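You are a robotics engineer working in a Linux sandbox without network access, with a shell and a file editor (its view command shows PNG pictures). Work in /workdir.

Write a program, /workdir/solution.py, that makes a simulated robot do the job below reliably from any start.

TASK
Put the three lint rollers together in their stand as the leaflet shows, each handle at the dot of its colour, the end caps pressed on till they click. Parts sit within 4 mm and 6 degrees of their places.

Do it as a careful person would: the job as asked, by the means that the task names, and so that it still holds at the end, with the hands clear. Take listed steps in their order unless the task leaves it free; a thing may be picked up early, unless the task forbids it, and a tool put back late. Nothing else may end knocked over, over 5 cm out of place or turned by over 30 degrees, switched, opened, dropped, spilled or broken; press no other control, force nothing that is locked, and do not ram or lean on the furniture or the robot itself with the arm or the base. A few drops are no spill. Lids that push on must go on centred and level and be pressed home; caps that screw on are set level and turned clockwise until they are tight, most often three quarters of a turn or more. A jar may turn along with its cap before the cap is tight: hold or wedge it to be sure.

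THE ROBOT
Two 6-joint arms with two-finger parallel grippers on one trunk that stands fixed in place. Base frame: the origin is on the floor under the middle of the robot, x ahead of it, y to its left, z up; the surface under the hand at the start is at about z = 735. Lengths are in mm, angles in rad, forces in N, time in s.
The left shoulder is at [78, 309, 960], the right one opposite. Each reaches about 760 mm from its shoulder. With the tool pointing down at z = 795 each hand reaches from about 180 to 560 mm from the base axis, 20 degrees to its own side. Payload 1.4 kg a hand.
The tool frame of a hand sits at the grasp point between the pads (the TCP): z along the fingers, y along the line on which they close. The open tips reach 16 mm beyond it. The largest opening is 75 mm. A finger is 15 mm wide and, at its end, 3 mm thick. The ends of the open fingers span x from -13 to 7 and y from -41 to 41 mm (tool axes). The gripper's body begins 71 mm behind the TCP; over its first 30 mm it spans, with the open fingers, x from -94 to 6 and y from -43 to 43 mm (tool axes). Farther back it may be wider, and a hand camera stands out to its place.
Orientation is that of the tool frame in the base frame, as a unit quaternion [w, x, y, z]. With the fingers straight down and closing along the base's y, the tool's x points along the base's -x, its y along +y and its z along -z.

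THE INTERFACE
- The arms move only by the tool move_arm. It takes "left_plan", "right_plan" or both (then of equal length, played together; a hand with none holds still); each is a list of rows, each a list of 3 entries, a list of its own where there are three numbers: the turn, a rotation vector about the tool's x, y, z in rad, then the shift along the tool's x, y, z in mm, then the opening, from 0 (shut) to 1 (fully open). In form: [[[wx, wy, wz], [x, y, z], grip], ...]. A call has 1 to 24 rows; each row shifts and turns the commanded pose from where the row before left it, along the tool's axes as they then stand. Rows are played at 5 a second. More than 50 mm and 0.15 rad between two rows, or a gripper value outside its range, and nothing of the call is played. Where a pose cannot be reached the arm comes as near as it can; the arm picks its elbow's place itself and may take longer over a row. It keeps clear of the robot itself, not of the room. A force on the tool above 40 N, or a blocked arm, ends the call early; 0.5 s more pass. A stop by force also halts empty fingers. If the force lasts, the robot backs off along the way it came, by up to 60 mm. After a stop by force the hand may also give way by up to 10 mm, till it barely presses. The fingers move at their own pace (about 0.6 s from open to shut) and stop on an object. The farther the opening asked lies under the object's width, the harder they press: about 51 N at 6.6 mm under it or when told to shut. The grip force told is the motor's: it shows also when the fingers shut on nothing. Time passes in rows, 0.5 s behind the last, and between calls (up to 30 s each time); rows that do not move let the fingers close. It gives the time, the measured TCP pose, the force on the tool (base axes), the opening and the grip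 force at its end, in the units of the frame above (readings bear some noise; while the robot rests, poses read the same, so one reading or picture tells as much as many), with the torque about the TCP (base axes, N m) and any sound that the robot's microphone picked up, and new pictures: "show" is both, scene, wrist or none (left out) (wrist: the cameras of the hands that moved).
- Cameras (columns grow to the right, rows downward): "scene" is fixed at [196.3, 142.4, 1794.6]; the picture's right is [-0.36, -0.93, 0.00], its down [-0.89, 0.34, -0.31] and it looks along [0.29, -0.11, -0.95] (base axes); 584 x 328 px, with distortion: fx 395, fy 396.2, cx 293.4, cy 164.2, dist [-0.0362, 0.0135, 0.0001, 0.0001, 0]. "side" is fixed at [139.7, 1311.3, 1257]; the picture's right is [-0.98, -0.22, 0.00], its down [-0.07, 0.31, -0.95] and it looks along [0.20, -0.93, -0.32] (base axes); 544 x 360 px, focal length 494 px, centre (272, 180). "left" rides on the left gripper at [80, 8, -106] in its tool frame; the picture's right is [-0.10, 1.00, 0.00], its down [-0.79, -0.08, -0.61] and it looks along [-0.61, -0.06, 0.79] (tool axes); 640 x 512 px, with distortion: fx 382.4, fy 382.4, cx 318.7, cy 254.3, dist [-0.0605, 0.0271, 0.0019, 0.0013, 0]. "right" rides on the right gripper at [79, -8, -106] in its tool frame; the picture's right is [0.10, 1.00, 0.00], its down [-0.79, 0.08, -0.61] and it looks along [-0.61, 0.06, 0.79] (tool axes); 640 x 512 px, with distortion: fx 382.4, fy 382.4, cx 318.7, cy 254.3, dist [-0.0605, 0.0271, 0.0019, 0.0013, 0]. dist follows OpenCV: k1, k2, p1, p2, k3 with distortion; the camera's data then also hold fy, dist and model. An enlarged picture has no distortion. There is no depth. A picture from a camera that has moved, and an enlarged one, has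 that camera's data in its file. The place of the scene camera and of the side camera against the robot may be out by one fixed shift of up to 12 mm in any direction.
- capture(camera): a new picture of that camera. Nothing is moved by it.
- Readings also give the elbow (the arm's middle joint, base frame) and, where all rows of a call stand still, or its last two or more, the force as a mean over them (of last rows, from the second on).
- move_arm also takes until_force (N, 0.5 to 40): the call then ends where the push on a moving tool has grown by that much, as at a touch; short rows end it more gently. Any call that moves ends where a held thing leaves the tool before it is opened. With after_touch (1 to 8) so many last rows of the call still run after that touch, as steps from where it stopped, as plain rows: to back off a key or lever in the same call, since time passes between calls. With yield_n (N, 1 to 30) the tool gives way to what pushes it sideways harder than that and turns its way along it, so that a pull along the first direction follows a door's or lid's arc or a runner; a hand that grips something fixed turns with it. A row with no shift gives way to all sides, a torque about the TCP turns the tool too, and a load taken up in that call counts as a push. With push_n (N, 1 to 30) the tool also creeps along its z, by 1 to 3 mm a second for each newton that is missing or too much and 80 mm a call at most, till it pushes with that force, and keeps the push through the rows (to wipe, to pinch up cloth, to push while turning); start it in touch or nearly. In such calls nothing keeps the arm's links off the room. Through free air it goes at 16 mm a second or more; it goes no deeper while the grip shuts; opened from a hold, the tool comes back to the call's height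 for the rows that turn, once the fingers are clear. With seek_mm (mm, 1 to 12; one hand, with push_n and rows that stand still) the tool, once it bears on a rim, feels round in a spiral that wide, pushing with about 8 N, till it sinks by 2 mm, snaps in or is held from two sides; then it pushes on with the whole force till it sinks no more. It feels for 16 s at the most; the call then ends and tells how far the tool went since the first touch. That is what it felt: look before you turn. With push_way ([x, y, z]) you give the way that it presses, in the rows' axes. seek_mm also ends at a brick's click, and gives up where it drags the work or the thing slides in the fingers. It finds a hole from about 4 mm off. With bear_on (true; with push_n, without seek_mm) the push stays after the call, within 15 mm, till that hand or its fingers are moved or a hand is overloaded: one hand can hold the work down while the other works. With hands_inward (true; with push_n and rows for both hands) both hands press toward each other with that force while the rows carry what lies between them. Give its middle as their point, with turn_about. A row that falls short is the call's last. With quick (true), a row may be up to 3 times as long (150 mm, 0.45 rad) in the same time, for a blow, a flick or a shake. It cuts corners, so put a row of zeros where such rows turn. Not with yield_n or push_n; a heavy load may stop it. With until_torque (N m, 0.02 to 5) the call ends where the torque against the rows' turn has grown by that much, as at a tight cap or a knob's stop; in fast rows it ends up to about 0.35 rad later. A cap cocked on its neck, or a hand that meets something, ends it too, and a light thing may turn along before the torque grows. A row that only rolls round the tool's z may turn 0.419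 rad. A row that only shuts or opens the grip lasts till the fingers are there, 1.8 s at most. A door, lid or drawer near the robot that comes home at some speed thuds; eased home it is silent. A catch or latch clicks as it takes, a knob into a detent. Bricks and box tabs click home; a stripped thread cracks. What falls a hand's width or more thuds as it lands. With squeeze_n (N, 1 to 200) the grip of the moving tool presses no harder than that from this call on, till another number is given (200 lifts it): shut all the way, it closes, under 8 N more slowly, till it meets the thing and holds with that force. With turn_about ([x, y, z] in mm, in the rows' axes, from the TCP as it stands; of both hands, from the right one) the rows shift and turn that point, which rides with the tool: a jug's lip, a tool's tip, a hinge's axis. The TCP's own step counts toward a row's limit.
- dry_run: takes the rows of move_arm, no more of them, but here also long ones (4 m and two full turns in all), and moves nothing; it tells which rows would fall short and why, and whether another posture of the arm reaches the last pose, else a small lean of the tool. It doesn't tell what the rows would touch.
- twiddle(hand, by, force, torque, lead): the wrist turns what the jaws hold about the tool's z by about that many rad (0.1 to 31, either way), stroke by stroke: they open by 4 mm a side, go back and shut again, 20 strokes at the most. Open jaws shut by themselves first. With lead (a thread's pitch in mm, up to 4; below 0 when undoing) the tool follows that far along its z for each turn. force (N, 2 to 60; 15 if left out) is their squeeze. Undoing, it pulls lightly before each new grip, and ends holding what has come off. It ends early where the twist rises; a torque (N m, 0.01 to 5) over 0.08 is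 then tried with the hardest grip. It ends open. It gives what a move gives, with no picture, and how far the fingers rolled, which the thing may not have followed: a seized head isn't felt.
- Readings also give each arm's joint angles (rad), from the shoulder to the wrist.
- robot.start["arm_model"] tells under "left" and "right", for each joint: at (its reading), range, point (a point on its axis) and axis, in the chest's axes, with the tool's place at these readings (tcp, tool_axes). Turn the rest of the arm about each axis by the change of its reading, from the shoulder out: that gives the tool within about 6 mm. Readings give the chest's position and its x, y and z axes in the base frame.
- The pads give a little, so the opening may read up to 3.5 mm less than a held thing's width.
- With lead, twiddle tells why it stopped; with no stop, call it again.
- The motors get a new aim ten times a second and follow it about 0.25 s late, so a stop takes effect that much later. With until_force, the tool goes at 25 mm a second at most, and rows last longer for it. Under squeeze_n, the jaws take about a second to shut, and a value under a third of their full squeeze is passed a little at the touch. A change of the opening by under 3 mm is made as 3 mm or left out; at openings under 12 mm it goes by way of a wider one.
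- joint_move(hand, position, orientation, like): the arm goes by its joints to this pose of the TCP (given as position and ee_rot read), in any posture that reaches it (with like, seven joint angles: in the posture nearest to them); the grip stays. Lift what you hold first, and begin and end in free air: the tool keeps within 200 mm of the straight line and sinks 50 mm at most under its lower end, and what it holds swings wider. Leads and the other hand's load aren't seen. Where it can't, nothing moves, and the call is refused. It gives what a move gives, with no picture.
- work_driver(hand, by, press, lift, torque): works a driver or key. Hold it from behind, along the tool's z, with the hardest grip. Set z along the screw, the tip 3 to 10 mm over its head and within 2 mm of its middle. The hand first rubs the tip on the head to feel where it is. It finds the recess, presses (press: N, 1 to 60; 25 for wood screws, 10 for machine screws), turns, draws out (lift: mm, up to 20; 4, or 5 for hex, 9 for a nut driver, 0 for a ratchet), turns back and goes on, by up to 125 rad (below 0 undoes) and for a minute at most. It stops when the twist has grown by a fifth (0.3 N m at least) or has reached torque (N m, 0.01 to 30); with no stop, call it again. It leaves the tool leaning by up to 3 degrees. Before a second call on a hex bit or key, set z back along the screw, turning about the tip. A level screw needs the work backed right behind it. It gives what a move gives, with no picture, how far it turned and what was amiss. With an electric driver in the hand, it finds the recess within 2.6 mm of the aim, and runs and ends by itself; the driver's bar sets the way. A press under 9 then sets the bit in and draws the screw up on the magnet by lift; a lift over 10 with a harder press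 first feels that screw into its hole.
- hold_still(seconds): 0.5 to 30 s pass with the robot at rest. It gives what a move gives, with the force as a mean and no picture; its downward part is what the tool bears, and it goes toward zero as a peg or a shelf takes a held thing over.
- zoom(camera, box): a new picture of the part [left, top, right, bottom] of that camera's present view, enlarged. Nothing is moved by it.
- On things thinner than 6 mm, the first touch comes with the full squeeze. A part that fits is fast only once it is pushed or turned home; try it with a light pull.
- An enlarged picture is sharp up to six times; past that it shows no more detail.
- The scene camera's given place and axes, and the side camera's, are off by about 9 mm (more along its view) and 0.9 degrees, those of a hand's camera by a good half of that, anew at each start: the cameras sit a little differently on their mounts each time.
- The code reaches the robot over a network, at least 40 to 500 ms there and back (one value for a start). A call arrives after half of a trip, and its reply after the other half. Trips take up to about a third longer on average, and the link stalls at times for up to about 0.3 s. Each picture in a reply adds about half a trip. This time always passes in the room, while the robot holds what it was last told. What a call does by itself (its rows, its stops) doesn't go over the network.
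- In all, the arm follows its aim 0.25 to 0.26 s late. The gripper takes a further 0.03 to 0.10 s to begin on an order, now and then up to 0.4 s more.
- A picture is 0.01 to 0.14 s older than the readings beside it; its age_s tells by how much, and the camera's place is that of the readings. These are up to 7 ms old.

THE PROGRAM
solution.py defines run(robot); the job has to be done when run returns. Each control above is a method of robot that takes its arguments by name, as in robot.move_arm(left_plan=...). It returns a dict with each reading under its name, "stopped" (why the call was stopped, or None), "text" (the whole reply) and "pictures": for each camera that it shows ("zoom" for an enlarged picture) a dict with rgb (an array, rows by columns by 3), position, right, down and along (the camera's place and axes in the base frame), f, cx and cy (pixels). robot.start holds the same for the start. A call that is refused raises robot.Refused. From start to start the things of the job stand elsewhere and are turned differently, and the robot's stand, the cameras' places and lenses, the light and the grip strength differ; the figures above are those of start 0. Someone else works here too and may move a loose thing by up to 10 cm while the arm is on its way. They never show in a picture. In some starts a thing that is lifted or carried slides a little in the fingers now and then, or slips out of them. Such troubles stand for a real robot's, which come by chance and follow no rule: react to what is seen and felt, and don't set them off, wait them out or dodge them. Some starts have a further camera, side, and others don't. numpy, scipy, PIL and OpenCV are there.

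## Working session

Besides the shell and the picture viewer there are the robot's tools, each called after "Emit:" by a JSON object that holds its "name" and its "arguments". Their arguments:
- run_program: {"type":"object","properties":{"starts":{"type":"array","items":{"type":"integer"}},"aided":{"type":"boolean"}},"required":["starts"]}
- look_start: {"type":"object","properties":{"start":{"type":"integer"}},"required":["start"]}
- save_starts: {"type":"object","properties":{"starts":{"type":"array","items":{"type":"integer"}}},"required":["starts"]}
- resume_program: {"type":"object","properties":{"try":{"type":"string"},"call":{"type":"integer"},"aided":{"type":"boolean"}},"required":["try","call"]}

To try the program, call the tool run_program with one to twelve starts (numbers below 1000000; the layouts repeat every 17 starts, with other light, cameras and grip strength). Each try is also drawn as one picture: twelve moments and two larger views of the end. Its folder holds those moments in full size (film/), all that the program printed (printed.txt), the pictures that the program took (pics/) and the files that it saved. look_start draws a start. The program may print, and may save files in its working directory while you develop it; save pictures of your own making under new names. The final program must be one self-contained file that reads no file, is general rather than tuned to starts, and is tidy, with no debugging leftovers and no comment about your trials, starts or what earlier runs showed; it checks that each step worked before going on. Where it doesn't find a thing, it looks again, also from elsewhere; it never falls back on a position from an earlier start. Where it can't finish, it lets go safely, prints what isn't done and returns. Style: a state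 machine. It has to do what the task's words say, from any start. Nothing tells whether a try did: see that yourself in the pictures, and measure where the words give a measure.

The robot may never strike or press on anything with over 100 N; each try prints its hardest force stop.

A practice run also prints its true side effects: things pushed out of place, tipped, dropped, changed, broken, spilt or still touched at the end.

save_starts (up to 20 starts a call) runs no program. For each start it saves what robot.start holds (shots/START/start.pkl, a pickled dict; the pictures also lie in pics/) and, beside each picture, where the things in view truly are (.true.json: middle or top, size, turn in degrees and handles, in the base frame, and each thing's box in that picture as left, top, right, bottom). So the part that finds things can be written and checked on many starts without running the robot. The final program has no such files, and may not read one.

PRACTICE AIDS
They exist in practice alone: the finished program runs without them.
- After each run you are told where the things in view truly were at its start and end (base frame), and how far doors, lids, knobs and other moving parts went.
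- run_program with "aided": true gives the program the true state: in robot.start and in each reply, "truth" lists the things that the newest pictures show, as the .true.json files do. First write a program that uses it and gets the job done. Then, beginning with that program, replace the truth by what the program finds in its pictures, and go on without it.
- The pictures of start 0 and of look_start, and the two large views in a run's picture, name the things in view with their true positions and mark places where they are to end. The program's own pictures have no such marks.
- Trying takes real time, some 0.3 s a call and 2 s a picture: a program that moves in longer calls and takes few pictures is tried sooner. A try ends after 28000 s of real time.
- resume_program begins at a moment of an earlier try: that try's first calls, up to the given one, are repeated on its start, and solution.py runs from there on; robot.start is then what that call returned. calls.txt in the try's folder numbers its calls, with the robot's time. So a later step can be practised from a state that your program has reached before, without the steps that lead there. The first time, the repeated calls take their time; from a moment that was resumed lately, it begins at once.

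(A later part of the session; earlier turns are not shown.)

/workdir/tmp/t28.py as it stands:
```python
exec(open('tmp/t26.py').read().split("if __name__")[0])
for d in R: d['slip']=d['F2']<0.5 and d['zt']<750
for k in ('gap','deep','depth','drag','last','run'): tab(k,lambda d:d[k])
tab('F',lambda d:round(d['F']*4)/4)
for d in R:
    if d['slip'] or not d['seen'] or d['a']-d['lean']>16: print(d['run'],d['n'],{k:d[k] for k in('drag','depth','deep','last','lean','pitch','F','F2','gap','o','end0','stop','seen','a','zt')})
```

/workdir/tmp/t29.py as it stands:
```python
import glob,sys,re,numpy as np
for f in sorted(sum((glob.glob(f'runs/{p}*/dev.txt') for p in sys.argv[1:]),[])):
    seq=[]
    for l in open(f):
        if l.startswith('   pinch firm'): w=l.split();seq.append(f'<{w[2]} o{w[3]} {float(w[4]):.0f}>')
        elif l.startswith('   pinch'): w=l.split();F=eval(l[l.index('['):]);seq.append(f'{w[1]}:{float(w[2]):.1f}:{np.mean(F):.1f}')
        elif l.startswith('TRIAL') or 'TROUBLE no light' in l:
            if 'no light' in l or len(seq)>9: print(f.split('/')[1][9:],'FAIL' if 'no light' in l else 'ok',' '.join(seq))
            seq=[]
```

```bash
cd /workdir && cp tmp/solution_049.py solution.py && python3 tmp/t28.py 055; python3 tmp/t29.py 055 | cut -c1-400; grep -h "!!!!" runs/055*/dev.txt | sort | uniq -c
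```

```text
188 slips 1
gap
   7.48 1 slip 0 under 1 a-lean 43.9 end [-2.5 -0.3  7.4] [0. 0. 0.] tries 12.0
   7.54 2 slip 0 under 2 a-lean 43.3 end [-2.2  0.1  5.4] [1.2 0.1 1. ] tries 8.5
   7.6 176 slip 1 under 175 a-lean 43.3 end [-1.4  0.1  3.9] [1.1 0.2 1.5] tries 2.2
   7.66 7 slip 0 under 7 a-lean 44.1 end [-1.8  0.   5.4] [0.8 0.2 2.2] tries 8.7
   7.72 1 slip 0 under 1 a-lean 43.3 end [1.8 0.4 3.1] [0. 0. 0.] tries 14.0
   7.78 1 slip 0 under 1 a-lean 50.1 end [-0.4  0.3  0.5] [0. 0. 0.] tries 18.0
deep
   0 188 slip 1 under 187 a-lean 43.3 end [-1.4  0.1  3.9] [1.2 0.2 1.6] tries 2.7
depth
   5.5 188 slip 1 under 187 a-lean 43.3 end [-1.4  0.1  3.9] [1.2 0.2 1.6] tries 2.7
drag
   0 188 slip 1 under 187 a-lean 43.3 end [-1.4  0.1  3.9] [1.2 0.2 1.6] tries 2.7
last
   0 188 slip 1 under 187 a-lean 43.3 end [-1.4  0.1  3.9] [1.2 0.2 1.6] tries 2.7
run
   055_start1000 24 slip 0 under 24 a-lean 43.5 end [-1.5  0.3  4.5] [0.9 0.1 0.9] tries 2.4
   055_start1001 24 slip 0 under 24 a-lean 43.0 end [-2.1  0.   4.2] [1.1 0.1 1.2] tries 2.6
   055_start1002 24 slip 0 under 24 a-lean 43.3 end [-1.6 -0.1  5. ] [1.4 0.1 1.8] tries 4.5
   055_start1003 24 slip 0 under 24 a-lean 44.2 end [-1.9  0.3  3.7] [1.  0.1 1.5] tries 2.2
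   055_start1006 21 slip 0 under 21 a-lean 43.6 end [-1.4  0.1  3.7] [1.3 0.1 1.9] tries 3.2
   055_start1008 24 slip 0 under 24 a-lean 42.7 end [-1.3  0.3  3.9] [0.9 0.1 1.3] tries 2.3
   055_start1009 24 slip 1 under 23 a-lean 41.6 end [-0.2  0.   2.4] [0.8 0.1 1.3] tries 2.4
   055_start1010 23 slip 0 under 23 a-lean 43.8 end [-1.5  0.1  4.1] [0.6 0.1 1.5] tries 2.3
F
   0.75 10 slip 0 under 10 a-lean 43.1 end [-1.6  0.1  4.8] [1.1 0.2 1.6] tries 3.9
   1.0 53 slip 1 under 52 a-lean 43.2 end [-1.4  0.2  4.3] [1.1 0.2 1.3] tries 2.5
   1.25 54 slip 0 under 54 a-lean 43.0 end [-1.4  0.1  4. ] [1.1 0.2 1.2] tries 2.0
   1.5 28 slip 0 under 28 a-lean 43.5 end [-1.7  0.1  3.1] [1.1 0.2 1.6] tries 2.5
   1.75 20 slip 0 under 20 a-lean 43.6 end [-1.1  0.1  3.5] [1.2 0.2 1.6] tries 2.9
   2.0 23 slip 0 under 23 a-lean 43.5 end [-1.3  0.1  4. ] [1.3 0.2 2.5] tries 4.6
055_start1000 80 {'drag': 0, 'depth': 5.5, 'deep': 0, 'last': 0, 'lean': 0, 'pitch': 0, 'F': 1.88, 'F2': 1.6, 'gap': 7.66, 'o': 7.8, 'end0': [-5.2, -0.0, 12.2], 'stop': False, 'seen': True, 'a': 43.6, 'zt': 789.0}
055_start1000 110 {'drag': 0, 'depth': 5.5, 'deep': 0, 'last': 0, 'lean': 0, 'pitch': 0, 'F': 0.98, 'F2': 0.88, 'gap': 7.6, 'o': 7.8, 'end0': [-5.7, 0.0, 13.5], 'stop': False, 'seen': True, 'a': 43.3, 'zt': 789.0}
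055_start1000 135 {'drag': 0, 'depth': 5.5, 'deep': 0, 'last': 0, 'lean': 0, 'pitch': 0, 'F': 1.17, 'F2': 1.27, 'gap': 7.6, 'o': 7.8, 'end0': [-5.8, -0.0, 11.9], 'stop': False, 'seen': True, 'a': 42.5, 'zt': 791.0}
055_start1000 161 {'drag': 0, 'depth': 5.5, 'deep': 0, 'last': 0, 'lean': 0, 'pitch': 0, 'F': 1.15, 'F2': 0.9, 'gap': 7.6, 'o': 7.8, 'end0': [-5.2, -0.0, 13.2], 'stop': False, 'seen': True, 'a': 41.4, 'zt': 791.0}
055_start1000 186 {'drag': 0, 'depth': 5.5, 'deep': 0, 'last': 0, 'lean': 0, 'pitch': 0, 'F': 1.32, 'F2': 1.35, 'gap': 7.6, 'o': 7.8, 'end0': [-5.4, 0.0, 12.6], 'stop': False, 'seen': True, 'a': 43.0, 'zt': 790.0}
055_start1000 210 {'drag': 0, 'depth': 5.5, 'deep': 0, 'last': 0, 'lean': 0, 'pitch': 0, 'F': 1.25, 'F2': 1.42, 'gap': 7.6, 'o': 7.8, 'end0': [-7.9, -0.0, 12.1], 'stop': False, 'seen': True, 'a': 44.0, 'zt': 788.0}
055_start1000 235 {'drag': 0, 'depth': 5.5, 'deep': 0, 'last': 0, 'lean': 0, 'pitch': 0, 'F': 1.55, 'F2': 1.4, 'gap': 7.6, 'o': 7.8, 'end0': [-4.9, -0.0, 13.9], 'stop': False, 'seen': True, 'a': 43.3, 'zt': 790.0}
055_start1000 261 {'drag': 0, 'depth': 5.5, 'deep': 0, 'last': 0, 'lean': 0, 'pitch': 0, 'F': 1.32, 'F2': 1.35, 'gap': 7.6, 'o': 7.8, 'end0': [-5.8, -0.0, 14.3], 'stop': False, 'seen': True, 'a': 43.4, 'zt': 789.0}
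055_start1000 297 {'drag': 0, 'depth': 5.5, 'deep': 0, 'last': 0, 'lean': 0, 'pitch': 0, 'F': 1.12, 'F2': 0.75, 'gap': 7.6, 'o': 7.8, 'end0': [-4.6, -0.0, 13.5], 'stop': False, 'seen': True, 'a': 43.6, 'zt': 791.0}
055_start1000 323 {'drag': 0, 'depth': 5.5, 'deep': 0, 'last': 0, 'lean': 0, 'pitch': 0, 'F': 1.07, 'F2': 0.98, 'gap': 7.6, 'o': 7.8, 'end0': [-3.9, -0.0, 13.8], 'stop': False, 'seen': True, 'a': 42.4, 'zt': 791.0}
055_start1000 347 {'drag': 0, 'depth': 5.5, 'deep': 0, 'last': 0, 'lean': 0, 'pitch': 0, 'F': 1.2, 'F2': 1.4, 'gap': 7.6, 'o': 7.8, 'end0': [-5.2, 0.0, 14.8], 'stop': False, 'seen': True, 'a': 42.8, 'zt': 790.0}
055_start1000 372 {'drag': 0, 'depth': 5.5, 'deep': 0, 'last': 0, 'lean': 0, 'pitch': 0, 'F': 1.15, 'F2': 1.28, 'gap': 7.6, 'o': 7.8, 'end0': [-3.9, 0.0, 13.0], 'stop': False, 'seen': True, 'a': 43.6, 'zt': 792.0}
055_start1000 396 {'drag': 0, 'depth': 5.5, 'deep': 0, 'last': 0, 'lean': 0, 'pitch': 0, 'F': 1.05, 'F2': 0.78, 'gap': 7.6, 'o': 7.8, 'end0': [-6.6, -0.0, 13.8], 'stop': False, 'seen': True, 'a': 45.0, 'zt': 788.0}
055_start1000 420 {'drag': 0, 'depth': 5.5, 'deep': 0, 'last': 0, 'lean': 0, 'pitch': 0, 'F': 1.37, 'F2': 1.38, 'gap': 7.6, 'o': 7.8, 'end0': [-4.6, 0.0, 14.5], 'stop': False, 'seen': True, 'a': 43.3, 'zt': 790.0}
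055_start1000 444 {'drag': 0, 'depth': 5.5, 'deep': 0, 'last': 0, 'lean': 0, 'pitch': 0, 'F': 1.28, 'F2': 1.07, 'gap': 7.6, 'o': 7.8, 'end0': [-6.7, 0.0, 12.5], 'stop': False, 'seen': True, 'a': 43.9, 'zt': 789.0}
055_start1000 469 {'drag': 0, 'depth': 5.5, 'deep': 0, 'last': 0, 'lean': 0, 'pitch': 0, 'F': 1.27, 'F2': 0.77, 'gap': 7.6, 'o': 7.8, 'end0': [-3.0, 0.0, 15.9], 'stop': False, 'seen': True, 'a': 42.1, 'zt': 792.0}
055_start1000 495 {'drag': 0, 'depth': 5.5, 'deep': 0, 'last': 0, 'lean': 0, 'pitch': 0, 'F': 1.02, 'F2': 1.12, 'gap': 7.6, 'o': 7.8, 'end0': [-5.6, 0.0, 15.3], 'stop': False, 'seen': True, 'a': 43.7, 'zt': 789.0}
055_start1000 519 {'drag': 0, 'depth': 5.5, 'deep': 0, 'last': 0, 'lean': 0, 'pitch': 0, 'F': 1.18, 'F2': 1.5, 'gap': 7.6, 'o': 7.8, 'end0': [-5.8, -0.0, 14.0], 'stop': False, 'seen': True, 'a': 44.2, 'zt': 790.0}
055_start1000 543 {'drag': 0, 'depth': 5.5, 'deep': 0, 'last': 0, 'lean': 0, 'pitch': 0, 'F': 1.27, 'F2': 1.22, 'gap': 7.6, 'o': 7.8, 'end0': [-4.9, -0.0, 16.0], 'stop': False, 'seen': True, 'a': 44.2, 'zt': 789.0}
055_start1000 567 {'drag': 0, 'depth': 5.5, 'deep': 0, 'last': 0, 'lean': 0, 'pitch': 0, 'F': 1.48, 'F2': 1.23, 'gap': 7.6, 'o': 7.8, 'end0': [-6.7, 0.0, 12.8], 'stop': False, 'seen': True, 'a': 44.6, 'zt': 790.0}
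055_start1000 594 {'drag': 0, 'depth': 5.5, 'deep': 0, 'last': 0, 'lean': 0, 'pitch': 0, 'F': 1.27, 'F2': 1.45, 'gap': 7.6, 'o': 7.8, 'end0': [-2.8, 0.0, 16.9], 'stop': False, 'seen': True, 'a': 44.2, 'zt': 789.0}
055_start1000 617 {'drag': 0, 'depth': 5.5, 'deep': 0, 'last': 0, 'lean': 0, 'pitch': 0, 'F': 1.1, 'F2': 1.12, 'gap': 7.6, 'o': 7.8, 'end0': [-1.1, 0.0, 17.3], 'stop': False, 'seen': True, 'a': 43.1, 'zt': 793.0}
055_start1000 643 {'drag': 0, 'depth': 5.5, 'deep': 0, 'last': 0, 'lean': 0, 'pitch': 0, 'F': 1.08, 'F2': 0.8, 'gap': 7.6, 'o': 7.8, 'end0': [-5.1, 0.0, 13.4], 'stop': False, 'seen': True, 'a': 43.8, 'zt': 792.0}
055_start1000 668 {'drag': 0, 'depth': 5.5, 'deep': 0, 'last': 0, 'lean': 0, 'pitch': 0, 'F': 1.2, 'F2': 1.03, 'gap': 7.6, 'o': 7.8, 'end0': [-5.4, 0.0, 14.6], 'stop': False, 'seen': True, 'a': 43.5, 'zt': 791.0}
055_start1001 80 {'drag': 0, 'depth': 5.5, 'deep': 0, 'last': 0, 'lean': 0, 'pitch': 0, 'F': 0.95, 'F2': 0.45, 'gap': 7.54, 'o': 7.8, 'end0': [-5.1, -0.0, 11.6], 'stop': False, 'seen': True, 'a': 43.9, 'zt': 792.0}
055_start1001 105 {'drag': 0, 'depth': 5.5, 'deep': 0, 'last': 0, 'lean': 0, 'pitch': 0, 'F': 1.2, 'F2': 1.35, 'gap': 7.6, 'o': 7.8, 'end0': [-5.1, 0.0, 13.4], 'stop': False, 'seen': True, 'a': 42.4, 'zt': 791.0}
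055_start1001 131 {'drag': 0, 'depth': 5.5, 'deep': 0, 'last': 0, 'lean': 0, 'pitch': 0, 'F': 1.23, 'F2': 1.3, 'gap': 7.6, 'o': 7.8, 'end0': [-5.3, -0.0, 14.3], 'stop': False, 'seen': True, 'a': 43.8, 'zt': 793.0}
055_start1001 158 {'drag': 0, 'depth': 5.5, 'deep': 0, 'last': 0, 'lean': 0, 'pitch': 0, 'F': 1.48, 'F2': 1.05, 'gap': 7.6, 'o': 7.8, 'end0': [-7.2, 0.0, 8.4], 'stop': False, 'seen': True, 'a': 45.0, 'zt': 791.0}
055_start1001 219 {'drag': 0, 'depth': 5.5, 'deep': 0, 'last': 0, 'lean': 0, 'pitch': 0, 'F': 0.82, 'F2': 0.85, 'gap': 7.54, 'o': 7.8, 'end0': [-5.4, 0.0, 13.9], 'stop': False, 'seen': True, 'a': 42.8, 'zt': 790.0}
055_start1001 246 {'drag': 0, 'depth': 5.5, 'deep': 0, 'last': 0, 'lean': 0, 'pitch': 0, 'F': 1.15, 'F2': 1.02, 'gap': 7.6, 'o': 7.8, 'end0': [-4.2, 0.0, 13.0], 'stop': False, 'seen': True, 'a': 42.5, 'zt': 794.0}
055_start1001 281 {'drag': 0, 'depth': 5.5, 'deep': 0, 'last': 0, 'lean': 0, 'pitch': 0, 'F': 1.4, 'F2': 1.3, 'gap': 7.6, 'o': 7.8, 'end0': [-6.2, 0.0, 9.0], 'stop': False, 'seen': True, 'a': 44.9, 'zt': 791.0}
055_start1001 308 {'drag': 0, 'depth': 5.5, 'deep': 0, 'last': 0, 'lean': 0, 'pitch': 0, 'F': 0.9, 'F2': 0.8, 'gap': 7.6, 'o': 7.8, 'end0': [-4.7, 0.0, 14.2], 'stop': False, 'seen': True, 'a': 42.0, 'zt': 791.0}
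055_start1001 334 {'drag': 0, 'depth': 5.5, 'deep': 0, 'last': 0, 'lean': 0, 'pitch': 0, 'F': 1.1, 'F2': 0.77, 'gap': 7.6, 'o': 7.8, 'end0': [-6.9, 0.0, 12.9], 'stop': False, 'seen': True, 'a': 44.0, 'zt': 791.0}
055_start1001 358 {'drag': 0, 'depth': 5.5, 'deep': 0, 'last': 0, 'lean': 0, 'pitch': 0, 'F': 1.77, 'F2': 1.2, 'gap': 7.6, 'o': 7.8, 'end0': [-6.1, 0.0, 11.4], 'stop': False, 'seen': True, 'a': 44.0, 'zt': 792.0}
055_start1001 384 {'drag': 0, 'depth': 5.5, 'deep': 0, 'last': 0, 'lean': 0, 'pitch': 0, 'F': 0.75, 'F2': 0.5, 'gap': 7.6, 'o': 7.8, 'end0': [-4.5, 0.1, 13.6], 'stop': False, 'seen': True, 'a': 42.8, 'zt': 792.0}
055_start1001 414 {'drag': 0, 'depth': 5.5, 'deep': 0, 'last': 0, 'lean': 0, 'pitch': 0, 'F': 0.95, 'F2': 0.7, 'gap': 7.6, 'o': 7.8, 'end0': [-8.3, 0.0, 12.3], 'stop': False, 'seen': True, 'a': 44.5, 'zt': 789.0}
055_start1001 442 {'drag': 0, 'depth': 5.5, 'deep': 0, 'last': 0, 'lean': 0, 'pitch': 0, 'F': 1.2, 'F2': 1.0, 'gap': 7.6, 'o': 7.8, 'end0': [-6.5, 0.0, 11.4], 'stop': False, 'seen': True, 'a': 44.8, 'zt': 791.0}
055_start1001 468 {'drag': 0, 'depth': 5.5, 'deep': 0, 'last': 0, 'lean': 0, 'pitch': 0, 'F': 0.95, 'F2': 1.05, 'gap': 7.6, 'o': 7.8, 'end0': [-4.5, 0.0, 14.4], 'stop': False, 'seen': True, 'a': 43.1, 'zt': 791.0}
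055_start1001 493 {'drag': 0, 'depth': 5.5, 'deep': 0, 'last': 0, 'lean': 0, 'pitch': 0, 'F': 1.3, 'F2': 1.12, 'gap': 7.6, 'o': 7.8, 'end0': [-6.1, 0.1, 12.2], 'stop': False, 'seen': True, 'a': 42.4, 'zt': 794.0}
055_start1001 521 {'drag': 0, 'depth': 5.5, 'deep': 0, 'last': 0, 'lean': 0, 'pitch': 0, 'F': 1.45, 'F2': 0.95, 'gap': 7.6, 'o': 7.8, 'end0': [-7.3, 0.1, 11.6], 'stop': False, 'seen': True, 'a': 44.3, 'zt': 792.0}
055_start1001 545 {'drag': 0, 'depth': 5.5, 'deep': 0, 'last': 0, 'lean': 0, 'pitch': 0, 'F': 1.45, 'F2': 1.32, 'gap': 7.6, 'o': 7.8, 'end0': [-4.3, -0.0, 13.8], 'stop': False, 'seen': True, 'a': 41.8, 'zt': 793.0}
055_start1001 569 {'drag': 0, 'depth': 5.5, 'deep': 0, 'last': 0, 'lean': 0, 'pitch': 0, 'F': 1.15, 'F2': 0.72, 'gap': 7.6, 'o': 7.8, 'end0': [-5.9, 0.0, 11.8], 'stop': False, 'seen': True, 'a': 42.6, 'zt': 793.0}
055_start1001 595 {'drag': 0, 'depth': 5.5, 'deep': 0, 'last': 0, 'lean': 0, 'pitch': 0, 'F': 1.12, 'F2': 1.02, 'gap': 7.6, 'o': 7.8, 'end0': [-6.0, 0.0, 11.2], 'stop': False, 'seen': True, 'a': 42.9, 'zt': 793.0}
055_start1001 624 {'drag': 0, 'depth': 5.5, 'deep': 0, 'last': 0, 'lean': 0, 'pitch': 0, 'F': 1.08, 'F2': 1.38, 'gap': 7.6, 'o': 7.8, 'end0': [-5.6, 0.0, 14.6], 'stop': False, 'seen': True, 'a': 42.2, 'zt': 790.0}
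055_start1001 652 {'drag': 0, 'depth': 5.5, 'deep': 0, 'last': 0, 'lean': 0, 'pitch': 0, 'F': 1.18, 'F2': 1.2, 'gap': 7.6, 'o': 7.8, 'end0': [-6.2, 0.0, 11.6], 'stop': False, 'seen': True, 'a': 42.6, 'zt': 793.0}
055_start1001 677 {'drag': 0, 'depth': 5.5, 'deep': 0, 'last': 0, 'lean': 0, 'pitch': 0, 'F': 1.22, 'F2': 1.2, 'gap': 7.6, 'o': 7.8, 'end0': [-6.7, 0.0, 11.1], 'stop': False, 'seen': True, 'a': 43.7, 'zt': 792.0}
055_start1001 702 {'drag': 0, 'depth': 5.5, 'deep': 0, 'last': 0, 'lean': 0, 'pitch': 0, 'F': 1.0, 'F2': 0.93, 'gap': 7.6, 'o': 7.8, 'end0': [-3.6, 0.0, 15.4], 'stop': False, 'seen': True, 'a': 42.4, 'zt': 802.0}
055_start1001 727 {'drag': 0, 'depth': 5.5, 'deep': 0, 'last': 0, 'lean': 0, 'pitch': 0, 'F': 1.1, 'F2': 0.92, 'gap': 7.6, 'o': 7.8, 'end0': [-6.8, 0.0, 12.1], 'stop': False, 'seen': True, 'a': 43.2, 'zt': 792.0}
055_start1002 72 {'drag': 0, 'depth': 5.5, 'deep': 0, 'last': 0, 'lean': 0, 'pitch': 0, 'F': 2.08, 'F2': 1.85, 'gap': 7.66, 'o': 7.8, 'end0': [-4.7, 0.0, 13.5], 'stop': False, 'seen': True, 'a': 43.2, 'zt': 792.0}
055_start1002 102 {'drag': 0, 'depth': 5.5, 'deep': 0, 'last': 0, 'lean': 0, 'pitch': 0, 'F': 1.85, 'F2': 1.92, 'gap': 7.6, 'o': 7.8, 'end0': [-5.7, 0.0, 12.2], 'stop': False, 'seen': True, 'a': 44.4, 'zt': 792.0}
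055_start1002 127 {'drag': 0, 'depth': 5.5, 'deep': 0, 'last': 0, 'lean': 0, 'pitch': 0, 'F': 1.8, 'F2': 1.93, 'gap': 7.6, 'o': 7.8, 'end0': [-6.6, 0.0, 12.9], 'stop': False, 'seen': True, 'a': 43.4, 'zt': 792.0}
055_start1002 156 {'drag': 0, 'depth': 5.5, 'deep': 0, 'last': 0, 'lean': 0, 'pitch': 0, 'F': 1.53, 'F2': 1.2, 'gap': 7.6, 'o': 7.8, 'end0': [-6.1, 0.0, 9.6], 'stop': False, 'seen': True, 'a': 42.5, 'zt': 793.0}
055_start1002 181 {'drag': 0, 'depth': 5.5, 'deep': 0, 'last': 0, 'lean': 0, 'pitch': 0, 'F': 1.32, 'F2': 0.77, 'gap': 7.6, 'o': 8.0, 'end0': [-5.5, 0.0, 13.0], 'stop': False, 'seen': True, 'a': 42.7, 'zt': 791.0}
055_start1002 205 {'drag': 0, 'depth': 5.5, 'deep': 0, 'last': 0, 'lean': 0, 'pitch': 0, 'F': 0.88, 'F2': 1.2, 'gap': 7.6, 'o': 7.8, 'end0': [-5.5, 0.0, 10.4], 'stop': False, 'seen': True, 'a': 42.5, 'zt': 793.0}
055_start1002 234 {'drag': 0, 'depth': 5.5, 'deep': 0, 'last': 0, 'lean': 0, 'pitch': 0, 'F': 0.97, 'F2': 1.1, 'gap': 7.6, 'o': 7.8, 'end0': [-4.6, 0.0, 12.7], 'stop': False, 'seen': True, 'a': 41.7, 'zt': 793.0}
055_start1002 258 {'drag': 0, 'depth': 5.5, 'deep': 0, 'last': 0, 'lean': 0, 'pitch': 0, 'F': 0.9, 'F2': 0.7, 'gap': 7.6, 'o': 7.8, 'end0': [-5.7, 0.0, 11.2], 'stop': False, 'seen': True, 'a': 42.8, 'zt': 793.0}
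055_start1002 287 {'drag': 0, 'depth': 5.5, 'deep': 0, 'last': 0, 'lean': 0, 'pitch': 0, 'F': 1.82, 'F2': 1.52, 'gap': 7.6, 'o': 7.8, 'end0': [-5.8, 0.0, 13.3], 'stop': False, 'seen': True, 'a': 41.5, 'zt': 793.0}
055_start1002 320 {'drag': 0, 'depth': 5.5, 'deep': 0, 'last': 0, 'lean': 0, 'pitch': 0, 'F': 1.32, 'F2': 1.65, 'gap': 7.6, 'o': 7.8, 'end0': [-8.3, -0.0, 10.3], 'stop': False, 'seen': True, 'a': 43.2, 'zt': 792.0}
055_start1002 353 {'drag': 0, 'depth': 5.5, 'deep': 0, 'last': 0, 'lean': 0, 'pitch': 0, 'F': 0.85, 'F2': 0.28, 'gap': 7.6, 'o': 8.0, 'end0': [-5.7, 0.0, 13.8], 'stop': False, 'seen': True, 'a': 43.4, 'zt': 791.0}
055_start1002 411 {'drag': 0, 'depth': 5.5, 'deep': 0, 'last': 0, 'lean': 0, 'pitch': 0, 'F': 1.92, 'F2': 1.48, 'gap': 7.66, 'o': 8.0, 'end0': [-6.8, 0.0, 11.0], 'stop': False, 'seen': True, 'a': 43.3, 'zt': 791.0}
055_start1002 504 {'drag': 0, 'depth': 5.5, 'deep': 0, 'last': 0, 'lean': 0, 'pitch': 0, 'F': 1.12, 'F2': 1.57, 'gap': 7.72, 'o': 7.6, 'end0': [-10.4, -0.2, 16.5], 'stop': False, 'seen': True, 'a': 43.3, 'zt': 789.0}
< truncated lines 95-155 >
...top': False, 'seen': True, 'a': 42.0, 'zt': 792.0}
055_start1008 194 {'drag': 0, 'depth': 5.5, 'deep': 0, 'last': 0, 'lean': 0, 'pitch': 0, 'F': 1.18, 'F2': 1.02, 'gap': 7.6, 'o': 7.9, 'end0': [-5.7, -0.0, 8.5], 'stop': False, 'seen': True, 'a': 42.9, 'zt': 790.0}
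055_start1008 224 {'drag': 0, 'depth': 5.5, 'deep': 0, 'last': 0, 'lean': 0, 'pitch': 0, 'F': 0.77, 'F2': 0.83, 'gap': 7.6, 'o': 7.8, 'end0': [-6.7, 0.0, 12.0], 'stop': False, 'seen': True, 'a': 41.8, 'zt': 791.0}
055_start1008 248 {'drag': 0, 'depth': 5.5, 'deep': 0, 'last': 0, 'lean': 0, 'pitch': 0, 'F': 1.02, 'F2': 0.75, 'gap': 7.6, 'o': 7.8, 'end0': [-4.5, -0.0, 13.8], 'stop': False, 'seen': True, 'a': 41.8, 'zt': 794.0}
055_start1008 273 {'drag': 0, 'depth': 5.5, 'deep': 0, 'last': 0, 'lean': 0, 'pitch': 0, 'F': 1.12, 'F2': 0.62, 'gap': 7.6, 'o': 7.9, 'end0': [-6.0, -0.0, 8.6], 'stop': False, 'seen': True, 'a': 43.0, 'zt': 791.0}
055_start1008 307 {'drag': 0, 'depth': 5.5, 'deep': 0, 'last': 0, 'lean': 0, 'pitch': 0, 'F': 0.88, 'F2': 0.72, 'gap': 7.6, 'o': 7.8, 'end0': [-6.5, -0.0, 11.1], 'stop': False, 'seen': True, 'a': 41.8, 'zt': 791.0}
055_start1008 331 {'drag': 0, 'depth': 5.5, 'deep': 0, 'last': 0, 'lean': 0, 'pitch': 0, 'F': 0.9, 'F2': 1.23, 'gap': 7.6, 'o': 7.8, 'end0': [-5.9, 0.0, 14.0], 'stop': False, 'seen': True, 'a': 42.3, 'zt': 792.0}
055_start1008 357 {'drag': 0, 'depth': 5.5, 'deep': 0, 'last': 0, 'lean': 0, 'pitch': 0, 'F': 1.03, 'F2': 1.5, 'gap': 7.6, 'o': 7.9, 'end0': [-6.6, -0.0, 8.1], 'stop': False, 'seen': True, 'a': 43.0, 'zt': 791.0}
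055_start1008 381 {'drag': 0, 'depth': 5.5, 'deep': 0, 'last': 0, 'lean': 0, 'pitch': 0, 'F': 0.88, 'F2': 0.92, 'gap': 7.6, 'o': 7.9, 'end0': [-6.9, -0.0, 12.3], 'stop': False, 'seen': True, 'a': 42.3, 'zt': 792.0}
055_start1008 405 {'drag': 0, 'depth': 5.5, 'deep': 0, 'last': 0, 'lean': 0, 'pitch': 0, 'F': 0.97, 'F2': 0.75, 'gap': 7.6, 'o': 7.9, 'end0': [-6.7, 0.0, 13.5], 'stop': False, 'seen': True, 'a': 43.4, 'zt': 791.0}
055_start1008 429 {'drag': 0, 'depth': 5.5, 'deep': 0, 'last': 0, 'lean': 0, 'pitch': 0, 'F': 1.0, 'F2': 1.1, 'gap': 7.6, 'o': 7.9, 'end0': [-6.9, -0.0, 9.5], 'stop': False, 'seen': True, 'a': 43.2, 'zt': 790.0}
055_start1008 455 {'drag': 0, 'depth': 5.5, 'deep': 0, 'last': 0, 'lean': 0, 'pitch': 0, 'F': 1.25, 'F2': 1.0, 'gap': 7.6, 'o': 7.9, 'end0': [-6.2, -0.0, 12.9], 'stop': False, 'seen': True, 'a': 40.8, 'zt': 794.0}
055_start1008 485 {'drag': 0, 'depth': 5.5, 'deep': 0, 'last': 0, 'lean': 0, 'pitch': 0, 'F': 0.78, 'F2': 0.9, 'gap': 7.6, 'o': 7.8, 'end0': [-6.9, 0.0, 12.5], 'stop': False, 'seen': True, 'a': 43.0, 'zt': 792.0}
055_start1008 510 {'drag': 0, 'depth': 5.5, 'deep': 0, 'last': 0, 'lean': 0, 'pitch': 0, 'F': 1.05, 'F2': 1.2, 'gap': 7.6, 'o': 7.8, 'end0': [-6.8, -0.0, 11.1], 'stop': False, 'seen': True, 'a': 43.1, 'zt': 791.0}
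055_start1008 533 {'drag': 0, 'depth': 5.5, 'deep': 0, 'last': 0, 'lean': 0, 'pitch': 0, 'F': 1.18, 'F2': 1.05, 'gap': 7.6, 'o': 7.8, 'end0': [-4.1, -0.0, 15.9], 'stop': False, 'seen': True, 'a': 42.8, 'zt': 792.0}
055_start1008 558 {'drag': 0, 'depth': 5.5, 'deep': 0, 'last': 0, 'lean': 0, 'pitch': 0, 'F': 1.38, 'F2': 1.6, 'gap': 7.6, 'o': 7.8, 'end0': [-8.2, -0.0, 11.5], 'stop': False, 'seen': True, 'a': 42.6, 'zt': 791.0}
055_start1008 582 {'drag': 0, 'depth': 5.5, 'deep': 0, 'last': 0, 'lean': 0, 'pitch': 0, 'F': 1.45, 'F2': 1.38, 'gap': 7.6, 'o': 7.8, 'end0': [-6.3, 0.0, 11.1], 'stop': False, 'seen': True, 'a': 43.7, 'zt': 791.0}
055_start1008 607 {'drag': 0, 'depth': 5.5, 'deep': 0, 'last': 0, 'lean': 0, 'pitch': 0, 'F': 1.25, 'F2': 1.17, 'gap': 7.6, 'o': 7.8, 'end0': [-7.4, -0.1, 12.2], 'stop': False, 'seen': True, 'a': 43.0, 'zt': 791.0}
055_start1008 631 {'drag': 0, 'depth': 5.5, 'deep': 0, 'last': 0, 'lean': 0, 'pitch': 0, 'F': 1.08, 'F2': 1.4, 'gap': 7.6, 'o': 7.8, 'end0': [-6.8, -0.0, 10.3], 'stop': False, 'seen': True, 'a': 43.8, 'zt': 791.0}
055_start1008 657 {'drag': 0, 'depth': 5.5, 'deep': 0, 'last': 0, 'lean': 0, 'pitch': 0, 'F': 1.32, 'F2': 1.28, 'gap': 7.6, 'o': 7.8, 'end0': [-5.4, -0.0, 12.6], 'stop': False, 'seen': True, 'a': 42.8, 'zt': 793.0}
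055_start1009 65 {'drag': 0, 'depth': 5.5, 'deep': 0, 'last': 0, 'lean': 0, 'pitch': 0, 'F': 1.4, 'F2': 1.27, 'gap': 7.6, 'o': 8.0, 'end0': [-7.0, -0.0, 8.3], 'stop': False, 'seen': True, 'a': 42.5, 'zt': 791.0}
055_start1009 93 {'drag': 0, 'depth': 5.5, 'deep': 0, 'last': 0, 'lean': 0, 'pitch': 0, 'F': 1.18, 'F2': 0.75, 'gap': 7.6, 'o': 8.0, 'end0': [-5.9, -0.0, 11.3], 'stop': False, 'seen': True, 'a': 42.3, 'zt': 802.0}
055_start1009 121 {'drag': 0, 'depth': 5.5, 'deep': 0, 'last': 0, 'lean': 0, 'pitch': 0, 'F': 1.02, 'F2': 0.68, 'gap': 7.6, 'o': 8.0, 'end0': [-5.7, 0.0, 13.4], 'stop': False, 'seen': True, 'a': 42.0, 'zt': 793.0}
055_start1009 145 {'drag': 0, 'depth': 5.5, 'deep': 0, 'last': 0, 'lean': 0, 'pitch': 0, 'F': 1.47, 'F2': 0.9, 'gap': 7.6, 'o': 8.0, 'end0': [-7.4, 0.0, 8.8], 'stop': False, 'seen': True, 'a': 41.8, 'zt': 792.0}
055_start1009 172 {'drag': 0, 'depth': 5.5, 'deep': 0, 'last': 0, 'lean': 0, 'pitch': 0, 'F': 1.27, 'F2': 0.83, 'gap': 7.6, 'o': 7.8, 'end0': [-5.3, 0.0, 13.1], 'stop': False, 'seen': True, 'a': 40.3, 'zt': 803.0}
055_start1009 197 {'drag': 0, 'depth': 5.5, 'deep': 0, 'last': 0, 'lean': 0, 'pitch': 0, 'F': 1.12, 'F2': 0.93, 'gap': 7.6, 'o': 7.8, 'end0': [-7.1, 0.0, 13.2], 'stop': False, 'seen': True, 'a': 42.7, 'zt': 790.0}
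055_start1009 223 {'drag': 0, 'depth': 5.5, 'deep': 0, 'last': 0, 'lean': 0, 'pitch': 0, 'F': 1.5, 'F2': 1.3, 'gap': 7.6, 'o': 7.8, 'end0': [-5.8, -0.0, 11.2], 'stop': False, 'seen': True, 'a': 40.8, 'zt': 794.0}
055_start1009 250 {'drag': 0, 'depth': 5.5, 'deep': 0, 'last': 0, 'lean': 0, 'pitch': 0, 'F': 1.2, 'F2': 0.95, 'gap': 7.6, 'o': 7.8, 'end0': [-4.4, 0.0, 13.6], 'stop': False, 'seen': True, 'a': 41.3, 'zt': 799.0}
055_start1009 278 {'drag': 0, 'depth': 5.5, 'deep': 0, 'last': 0, 'lean': 0, 'pitch': 0, 'F': 1.12, 'F2': 1.5, 'gap': 7.6, 'o': 7.8, 'end0': [-7.6, 0.0, 12.1], 'stop': False, 'seen': True, 'a': 43.0, 'zt': 790.0}
055_start1009 303 {'drag': 0, 'depth': 5.5, 'deep': 0, 'last': 0, 'lean': 0, 'pitch': 0, 'F': 1.12, 'F2': 0.05, 'gap': 7.6, 'o': 7.8, 'end0': [-6.5, 0.0, 11.5], 'stop': False, 'seen': False, 'a': 41.1, 'zt': 744.0}
055_start1009 360 {'drag': 0, 'depth': 5.5, 'deep': 0, 'last': 0, 'lean': 0, 'pitch': 0, 'F': 1.75, 'F2': 1.8, 'gap': 7.6, 'o': 7.8, 'end0': [-5.0, 0.0, 12.7], 'stop': False, 'seen': True, 'a': 40.2, 'zt': 793.0}
055_start1009 385 {'drag': 0, 'depth': 5.5, 'deep': 0, 'last': 0, 'lean': 0, 'pitch': 0, 'F': 1.65, 'F2': 1.35, 'gap': 7.6, 'o': 7.8, 'end0': [-5.1, 0.0, 12.4], 'stop': False, 'seen': True, 'a': 41.6, 'zt': 793.0}
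055_start1009 418 {'drag': 0, 'depth': 5.5, 'deep': 0, 'last': 0, 'lean': 0, 'pitch': 0, 'F': 1.38, 'F2': 0.65, 'gap': 7.6, 'o': 8.0, 'end0': [-6.6, -0.0, 8.9], 'stop': False, 'seen': True, 'a': 40.4, 'zt': 793.0}
055_start1009 442 {'drag': 0, 'depth': 5.5, 'deep': 0, 'last': 0, 'lean': 0, 'pitch': 0, 'F': 0.95, 'F2': 0.55, 'gap': 7.6, 'o': 8.0, 'end0': [-5.1, -0.0, 10.7], 'stop': False, 'seen': True, 'a': 41.2, 'zt': 793.0}
055_start1009 483 {'drag': 0, 'depth': 5.5, 'deep': 0, 'last': 0, 'lean': 0, 'pitch': 0, 'F': 1.1, 'F2': 0.97, 'gap': 7.6, 'o': 7.8, 'end0': [-6.4, 0.0, 11.4], 'stop': False, 'seen': True, 'a': 41.1, 'zt': 793.0}
055_start1009 508 {'drag': 0, 'depth': 5.5, 'deep': 0, 'last': 0, 'lean': 0, 'pitch': 0, 'F': 1.2, 'F2': 0.75, 'gap': 7.6, 'o': 7.8, 'end0': [-5.1, 0.0, 10.2], 'stop': False, 'seen': True, 'a': 39.8, 'zt': 794.0}
055_start1009 534 {'drag': 0, 'depth': 5.5, 'deep': 0, 'last': 0, 'lean': 0, 'pitch': 0, 'F': 1.27, 'F2': 0.95, 'gap': 7.6, 'o': 7.8, 'end0': [-5.6, -0.0, 12.3], 'stop': False, 'seen': True, 'a': 41.6, 'zt': 793.0}
055_start1009 560 {'drag': 0, 'depth': 5.5, 'deep': 0, 'last': 0, 'lean': 0, 'pitch': 0, 'F': 1.27, 'F2': 0.95, 'gap': 7.6, 'o': 7.8, 'end0': [-5.9, 0.0, 10.6], 'stop': False, 'seen': True, 'a': 41.2, 'zt': 793.0}
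055_start1009 585 {'drag': 0, 'depth': 5.5, 'deep': 0, 'last': 0, 'lean': 0, 'pitch': 0, 'F': 1.2, 'F2': 1.35, 'gap': 7.6, 'o': 7.8, 'end0': [-7.8, 0.0, 9.3], 'stop': False, 'seen': True, 'a': 41.9, 'zt': 791.0}
055_start1009 611 {'drag': 0, 'depth': 5.5, 'deep': 0, 'last': 0, 'lean': 0, 'pitch': 0, 'F': 1.35, 'F2': 1.05, 'gap': 7.6, 'o': 7.8, 'end0': [-4.0, 0.0, 12.5], 'stop': False, 'seen': True, 'a': 41.7, 'zt': 794.0}
055_start1009 639 {'drag': 0, 'depth': 5.5, 'deep': 0, 'last': 0, 'lean': 0, 'pitch': 0, 'F': 1.4, 'F2': 1.05, 'gap': 7.6, 'o': 7.8, 'end0': [-6.5, 0.0, 13.2], 'stop': False, 'seen': True, 'a': 42.4, 'zt': 792.0}
055_start1009 666 {'drag': 0, 'depth': 5.5, 'deep': 0, 'last': 0, 'lean': 0, 'pitch': 0, 'F': 1.2, 'F2': 0.9, 'gap': 7.6, 'o': 7.8, 'end0': [-4.6, 0.0, 11.0], 'stop': False, 'seen': True, 'a': 40.7, 'zt': 793.0}
055_start1009 690 {'drag': 0, 'depth': 5.5, 'deep': 0, 'last': 0, 'lean': 0, 'pitch': 0, 'F': 1.8, 'F2': 1.68, 'gap': 7.6, 'o': 7.8, 'end0': [-3.1, 0.0, 12.5], 'stop': False, 'seen': True, 'a': 42.8, 'zt': 792.0}
055_start1009 716 {'drag': 0, 'depth': 5.5, 'deep': 0, 'last': 0, 'lean': 0, 'pitch': 0, 'F': 1.7, 'F2': 1.55, 'gap': 7.6, 'o': 7.8, 'end0': [-4.0, 0.1, 13.1], 'stop': False, 'seen': True, 'a': 41.6, 'zt': 793.0}
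055_start1010 120 {'drag': 0, 'depth': 5.5, 'deep': 0, 'last': 0, 'lean': 0, 'pitch': 0, 'F': 1.5, 'F2': 1.73, 'gap': 7.66, 'o': 7.7, 'end0': [-5.3, -0.0, 14.2], 'stop': False, 'seen': True, 'a': 45.4, 'zt': 799.0}
055_start1010 145 {'drag': 0, 'depth': 5.5, 'deep': 0, 'last': 0, 'lean': 0, 'pitch': 0, 'F': 1.68, 'F2': 1.15, 'gap': 7.6, 'o': 7.8, 'end0': [-5.0, 0.0, 12.9], 'stop': False, 'seen': True, 'a': 43.6, 'zt': 804.0}
055_start1010 171 {'drag': 0, 'depth': 5.5, 'deep': 0, 'last': 0, 'lean': 0, 'pitch': 0, 'F': 1.23, 'F2': 1.75, 'gap': 7.6, 'o': 7.8, 'end0': [-6.4, 0.0, 11.8], 'stop': False, 'seen': True, 'a': 43.0, 'zt': 791.0}
055_start1010 199 {'drag': 0, 'depth': 5.5, 'deep': 0, 'last': 0, 'lean': 0, 'pitch': 0, 'F': 0.78, 'F2': 1.32, 'gap': 7.6, 'o': 7.8, 'end0': [-4.2, 0.0, 12.5], 'stop': False, 'seen': True, 'a': 43.3, 'zt': 800.0}
055_start1010 228 {'drag': 0, 'depth': 5.5, 'deep': 0, 'last': 0, 'lean': 0, 'pitch': 0, 'F': 0.95, 'F2': 1.38, 'gap': 7.6, 'o': 7.8, 'end0': [-8.7, -0.0, 12.6], 'stop': False, 'seen': True, 'a': 44.6, 'zt': 802.0}
055_start1010 254 {'drag': 0, 'depth': 5.5, 'deep': 0, 'last': 0, 'lean': 0, 'pitch': 0, 'F': 1.05, 'F2': 1.15, 'gap': 7.6, 'o': 7.8, 'end0': [-6.9, 0.0, 11.4], 'stop': False, 'seen': True, 'a': 43.1, 'zt': 791.0}
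055_start1010 278 {'drag': 0, 'depth': 5.5, 'deep': 0, 'last': 0, 'lean': 0, 'pitch': 0, 'F': 1.3, 'F2': 1.25, 'gap': 7.6, 'o': 7.8, 'end0': [-5.0, 0.0, 15.2], 'stop': False, 'seen': True, 'a': 43.8, 'zt': 800.0}
055_start1010 308 {'drag': 0, 'depth': 5.5, 'deep': 0, 'last': 0, 'lean': 0, 'pitch': 0, 'F': 1.27, 'F2': 1.0, 'gap': 7.6, 'o': 7.8, 'end0': [-4.7, -0.0, 13.3], 'stop': False, 'seen': True, 'a': 42.5, 'zt': 805.0}
055_start1010 335 {'drag': 0, 'depth': 5.5, 'deep': 0, 'last': 0, 'lean': 0, 'pitch': 0, 'F': 1.45, 'F2': 0.65, 'gap': 7.6, 'o': 7.9, 'end0': [-7.2, 0.0, 10.8], 'stop': False, 'seen': True, 'a': 43.3, 'zt': 792.0}
055_start1010 363 {'drag': 0, 'depth': 5.5, 'deep': 0, 'last': 0, 'lean': 0, 'pitch': 0, 'F': 1.55, 'F2': 1.32, 'gap': 7.6, 'o': 7.8, 'end0': [-5.6, 0.0, 13.3], 'stop': False, 'seen': True, 'a': 43.6, 'zt': 799.0}
055_start1010 391 {'drag': 0, 'depth': 5.5, 'deep': 0, 'last': 0, 'lean': 0, 'pitch': 0, 'F': 1.52, 'F2': 1.18, 'gap': 7.6, 'o': 7.8, 'end0': [-6.5, 0.0, 11.7], 'stop': False, 'seen': True, 'a': 44.0, 'zt': 803.0}
055_start1010 416 {'drag': 0, 'depth': 5.5, 'deep': 0, 'last': 0, 'lean': 0, 'pitch': 0, 'F': 1.1, 'F2': 1.18, 'gap': 7.6, 'o': 7.8, 'end0': [-5.5, 0.0, 13.7], 'stop': False, 'seen': True, 'a': 43.4, 'zt': 792.0}
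055_start1010 443 {'drag': 0, 'depth': 5.5, 'deep': 0, 'last': 0, 'lean': 0, 'pitch': 0, 'F': 0.78, 'F2': 1.4, 'gap': 7.6, 'o': 7.8, 'end0': [-6.2, 0.0, 13.4], 'stop': False, 'seen': True, 'a': 41.5, 'zt': 806.0}
055_start1010 471 {'drag': 0, 'depth': 5.5, 'deep': 0, 'last': 0, 'lean': 0, 'pitch': 0, 'F': 1.15, 'F2': 1.1, 'gap': 7.6, 'o': 7.8, 'end0': [-6.2, 0.0, 13.5], 'stop': False, 'seen': True, 'a': 43.7, 'zt': 791.0}
055_start1010 502 {'drag': 0, 'depth': 5.5, 'deep': 0, 'last': 0, 'lean': 0, 'pitch': 0, 'F': 1.02, 'F2': 1.25, 'gap': 7.6, 'o': 7.8, 'end0': [-5.9, 0.0, 13.5], 'stop': False, 'seen': True, 'a': 46.0, 'zt': 803.0}
055_start1010 528 {'drag': 0, 'depth': 5.5, 'deep': 0, 'last': 0, 'lean': 0, 'pitch': 0, 'F': 1.1, 'F2': 1.0, 'gap': 7.6, 'o': 7.8, 'end0': [-5.2, 0.0, 15.2], 'stop': False, 'seen': True, 'a': 45.4, 'zt': 790.0}
055_start1010 561 {'drag': 0, 'depth': 5.5, 'deep': 0, 'last': 0, 'lean': 0, 'pitch': 0, 'F': 1.15, 'F2': 1.25, 'gap': 7.6, 'o': 7.8, 'end0': [-5.5, 0.0, 14.5], 'stop': False, 'seen': True, 'a': 46.7, 'zt': 806.0}
055_start1010 585 {'drag': 0, 'depth': 5.5, 'deep': 0, 'last': 0, 'lean': 0, 'pitch': 0, 'F': 1.27, 'F2': 1.12, 'gap': 7.6, 'o': 7.8, 'end0': [-6.5, 0.0, 14.2], 'stop': False, 'seen': True, 'a': 45.2, 'zt': 790.0}
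055_start1010 615 {'drag': 0, 'depth': 5.5, 'deep': 0, 'last': 0, 'lean': 0, 'pitch': 0, 'F': 0.95, 'F2': 0.97, 'gap': 7.6, 'o': 7.8, 'end0': [-5.6, -0.0, 15.2], 'stop': False, 'seen': True, 'a': 46.9, 'zt': 805.0}
055_start1010 643 {'drag': 0, 'depth': 5.5, 'deep': 0, 'last': 0, 'lean': 0, 'pitch': 0, 'F': 1.5, 'F2': 0.77, 'gap': 7.6, 'o': 7.9, 'end0': [-8.0, 0.0, 11.9], 'stop': False, 'seen': True, 'a': 42.1, 'zt': 793.0}
055_start1010 669 {'drag': 0, 'depth': 5.5, 'deep': 0, 'last': 0, 'lean': 0, 'pitch': 0, 'F': 1.05, 'F2': 0.9, 'gap': 7.6, 'o': 7.9, 'end0': [-6.6, 0.0, 14.0], 'stop': False, 'seen': True, 'a': 45.9, 'zt': 807.0}
055_start1010 698 {'drag': 0, 'depth': 5.5, 'deep': 0, 'last': 0, 'lean': 0, 'pitch': 0, 'F': 1.33, 'F2': 1.1, 'gap': 7.6, 'o': 7.8, 'end0': [-7.0, -0.0, 13.0], 'stop': False, 'seen': True, 'a': 44.3, 'zt': 791.0}
055_start1010 728 {'drag': 0, 'depth': 5.5, 'deep': 0, 'last': 0, 'lean': 0, 'pitch': 0, 'F': 1.35, 'F2': 1.02, 'gap': 7.6, 'o': 7.9, 'end0': [-2.6, 0.0, 14.1], 'stop': False, 'seen': True, 'a': 45.3, 'zt': 808.0}
1002 ok 7.60:7.3:3.2 7.60:8.4:0.1 7.60:8.2:0.0 7.60:7.8:0.2 7.60:7.6:2.1 7.66:7.3:4.2 7.66:7.6:2.2 7.66:8.4:0.1 7.66:7.8:0.1 7.66:7.6:2.1 7.72:8.4:0.0 7.72:8.0:0.1 7.72:7.6:1.1
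1002 ok 7.60:8.0:0.0 7.60:8.0:0.5 7.60:8.0:0.3 7.60:8.0:0.3 7.60:8.0:0.4 7.54:8.0:0.5 7.54:8.0:0.5 7.54:8.0:0.3 7.54:8.0:0.6 7.54:8.0:0.7 7.48:7.8:0.9
1006 ok 7.60:7.6:4.5 7.60:7.6:3.7 7.60:7.6:3.8 7.60:7.6:3.2 7.60:7.6:3.4 7.66:7.6:3.3 7.66:7.6:3.2 7.66:7.6:3.4 7.66:7.6:3.5 7.66:7.6:3.8 7.72:7.6:3.7 7.72:7.6:3.8 7.72:7.6:3.9 7.72:7.4:3.9 7.72:7.4:4.2 7.78:8.6:0.1 7.78:7.7:2.0
      4 !!!! TROUBLE a handle is not where it was
      4 !!!! a handle is not where it was
      1 !!!! slip
```

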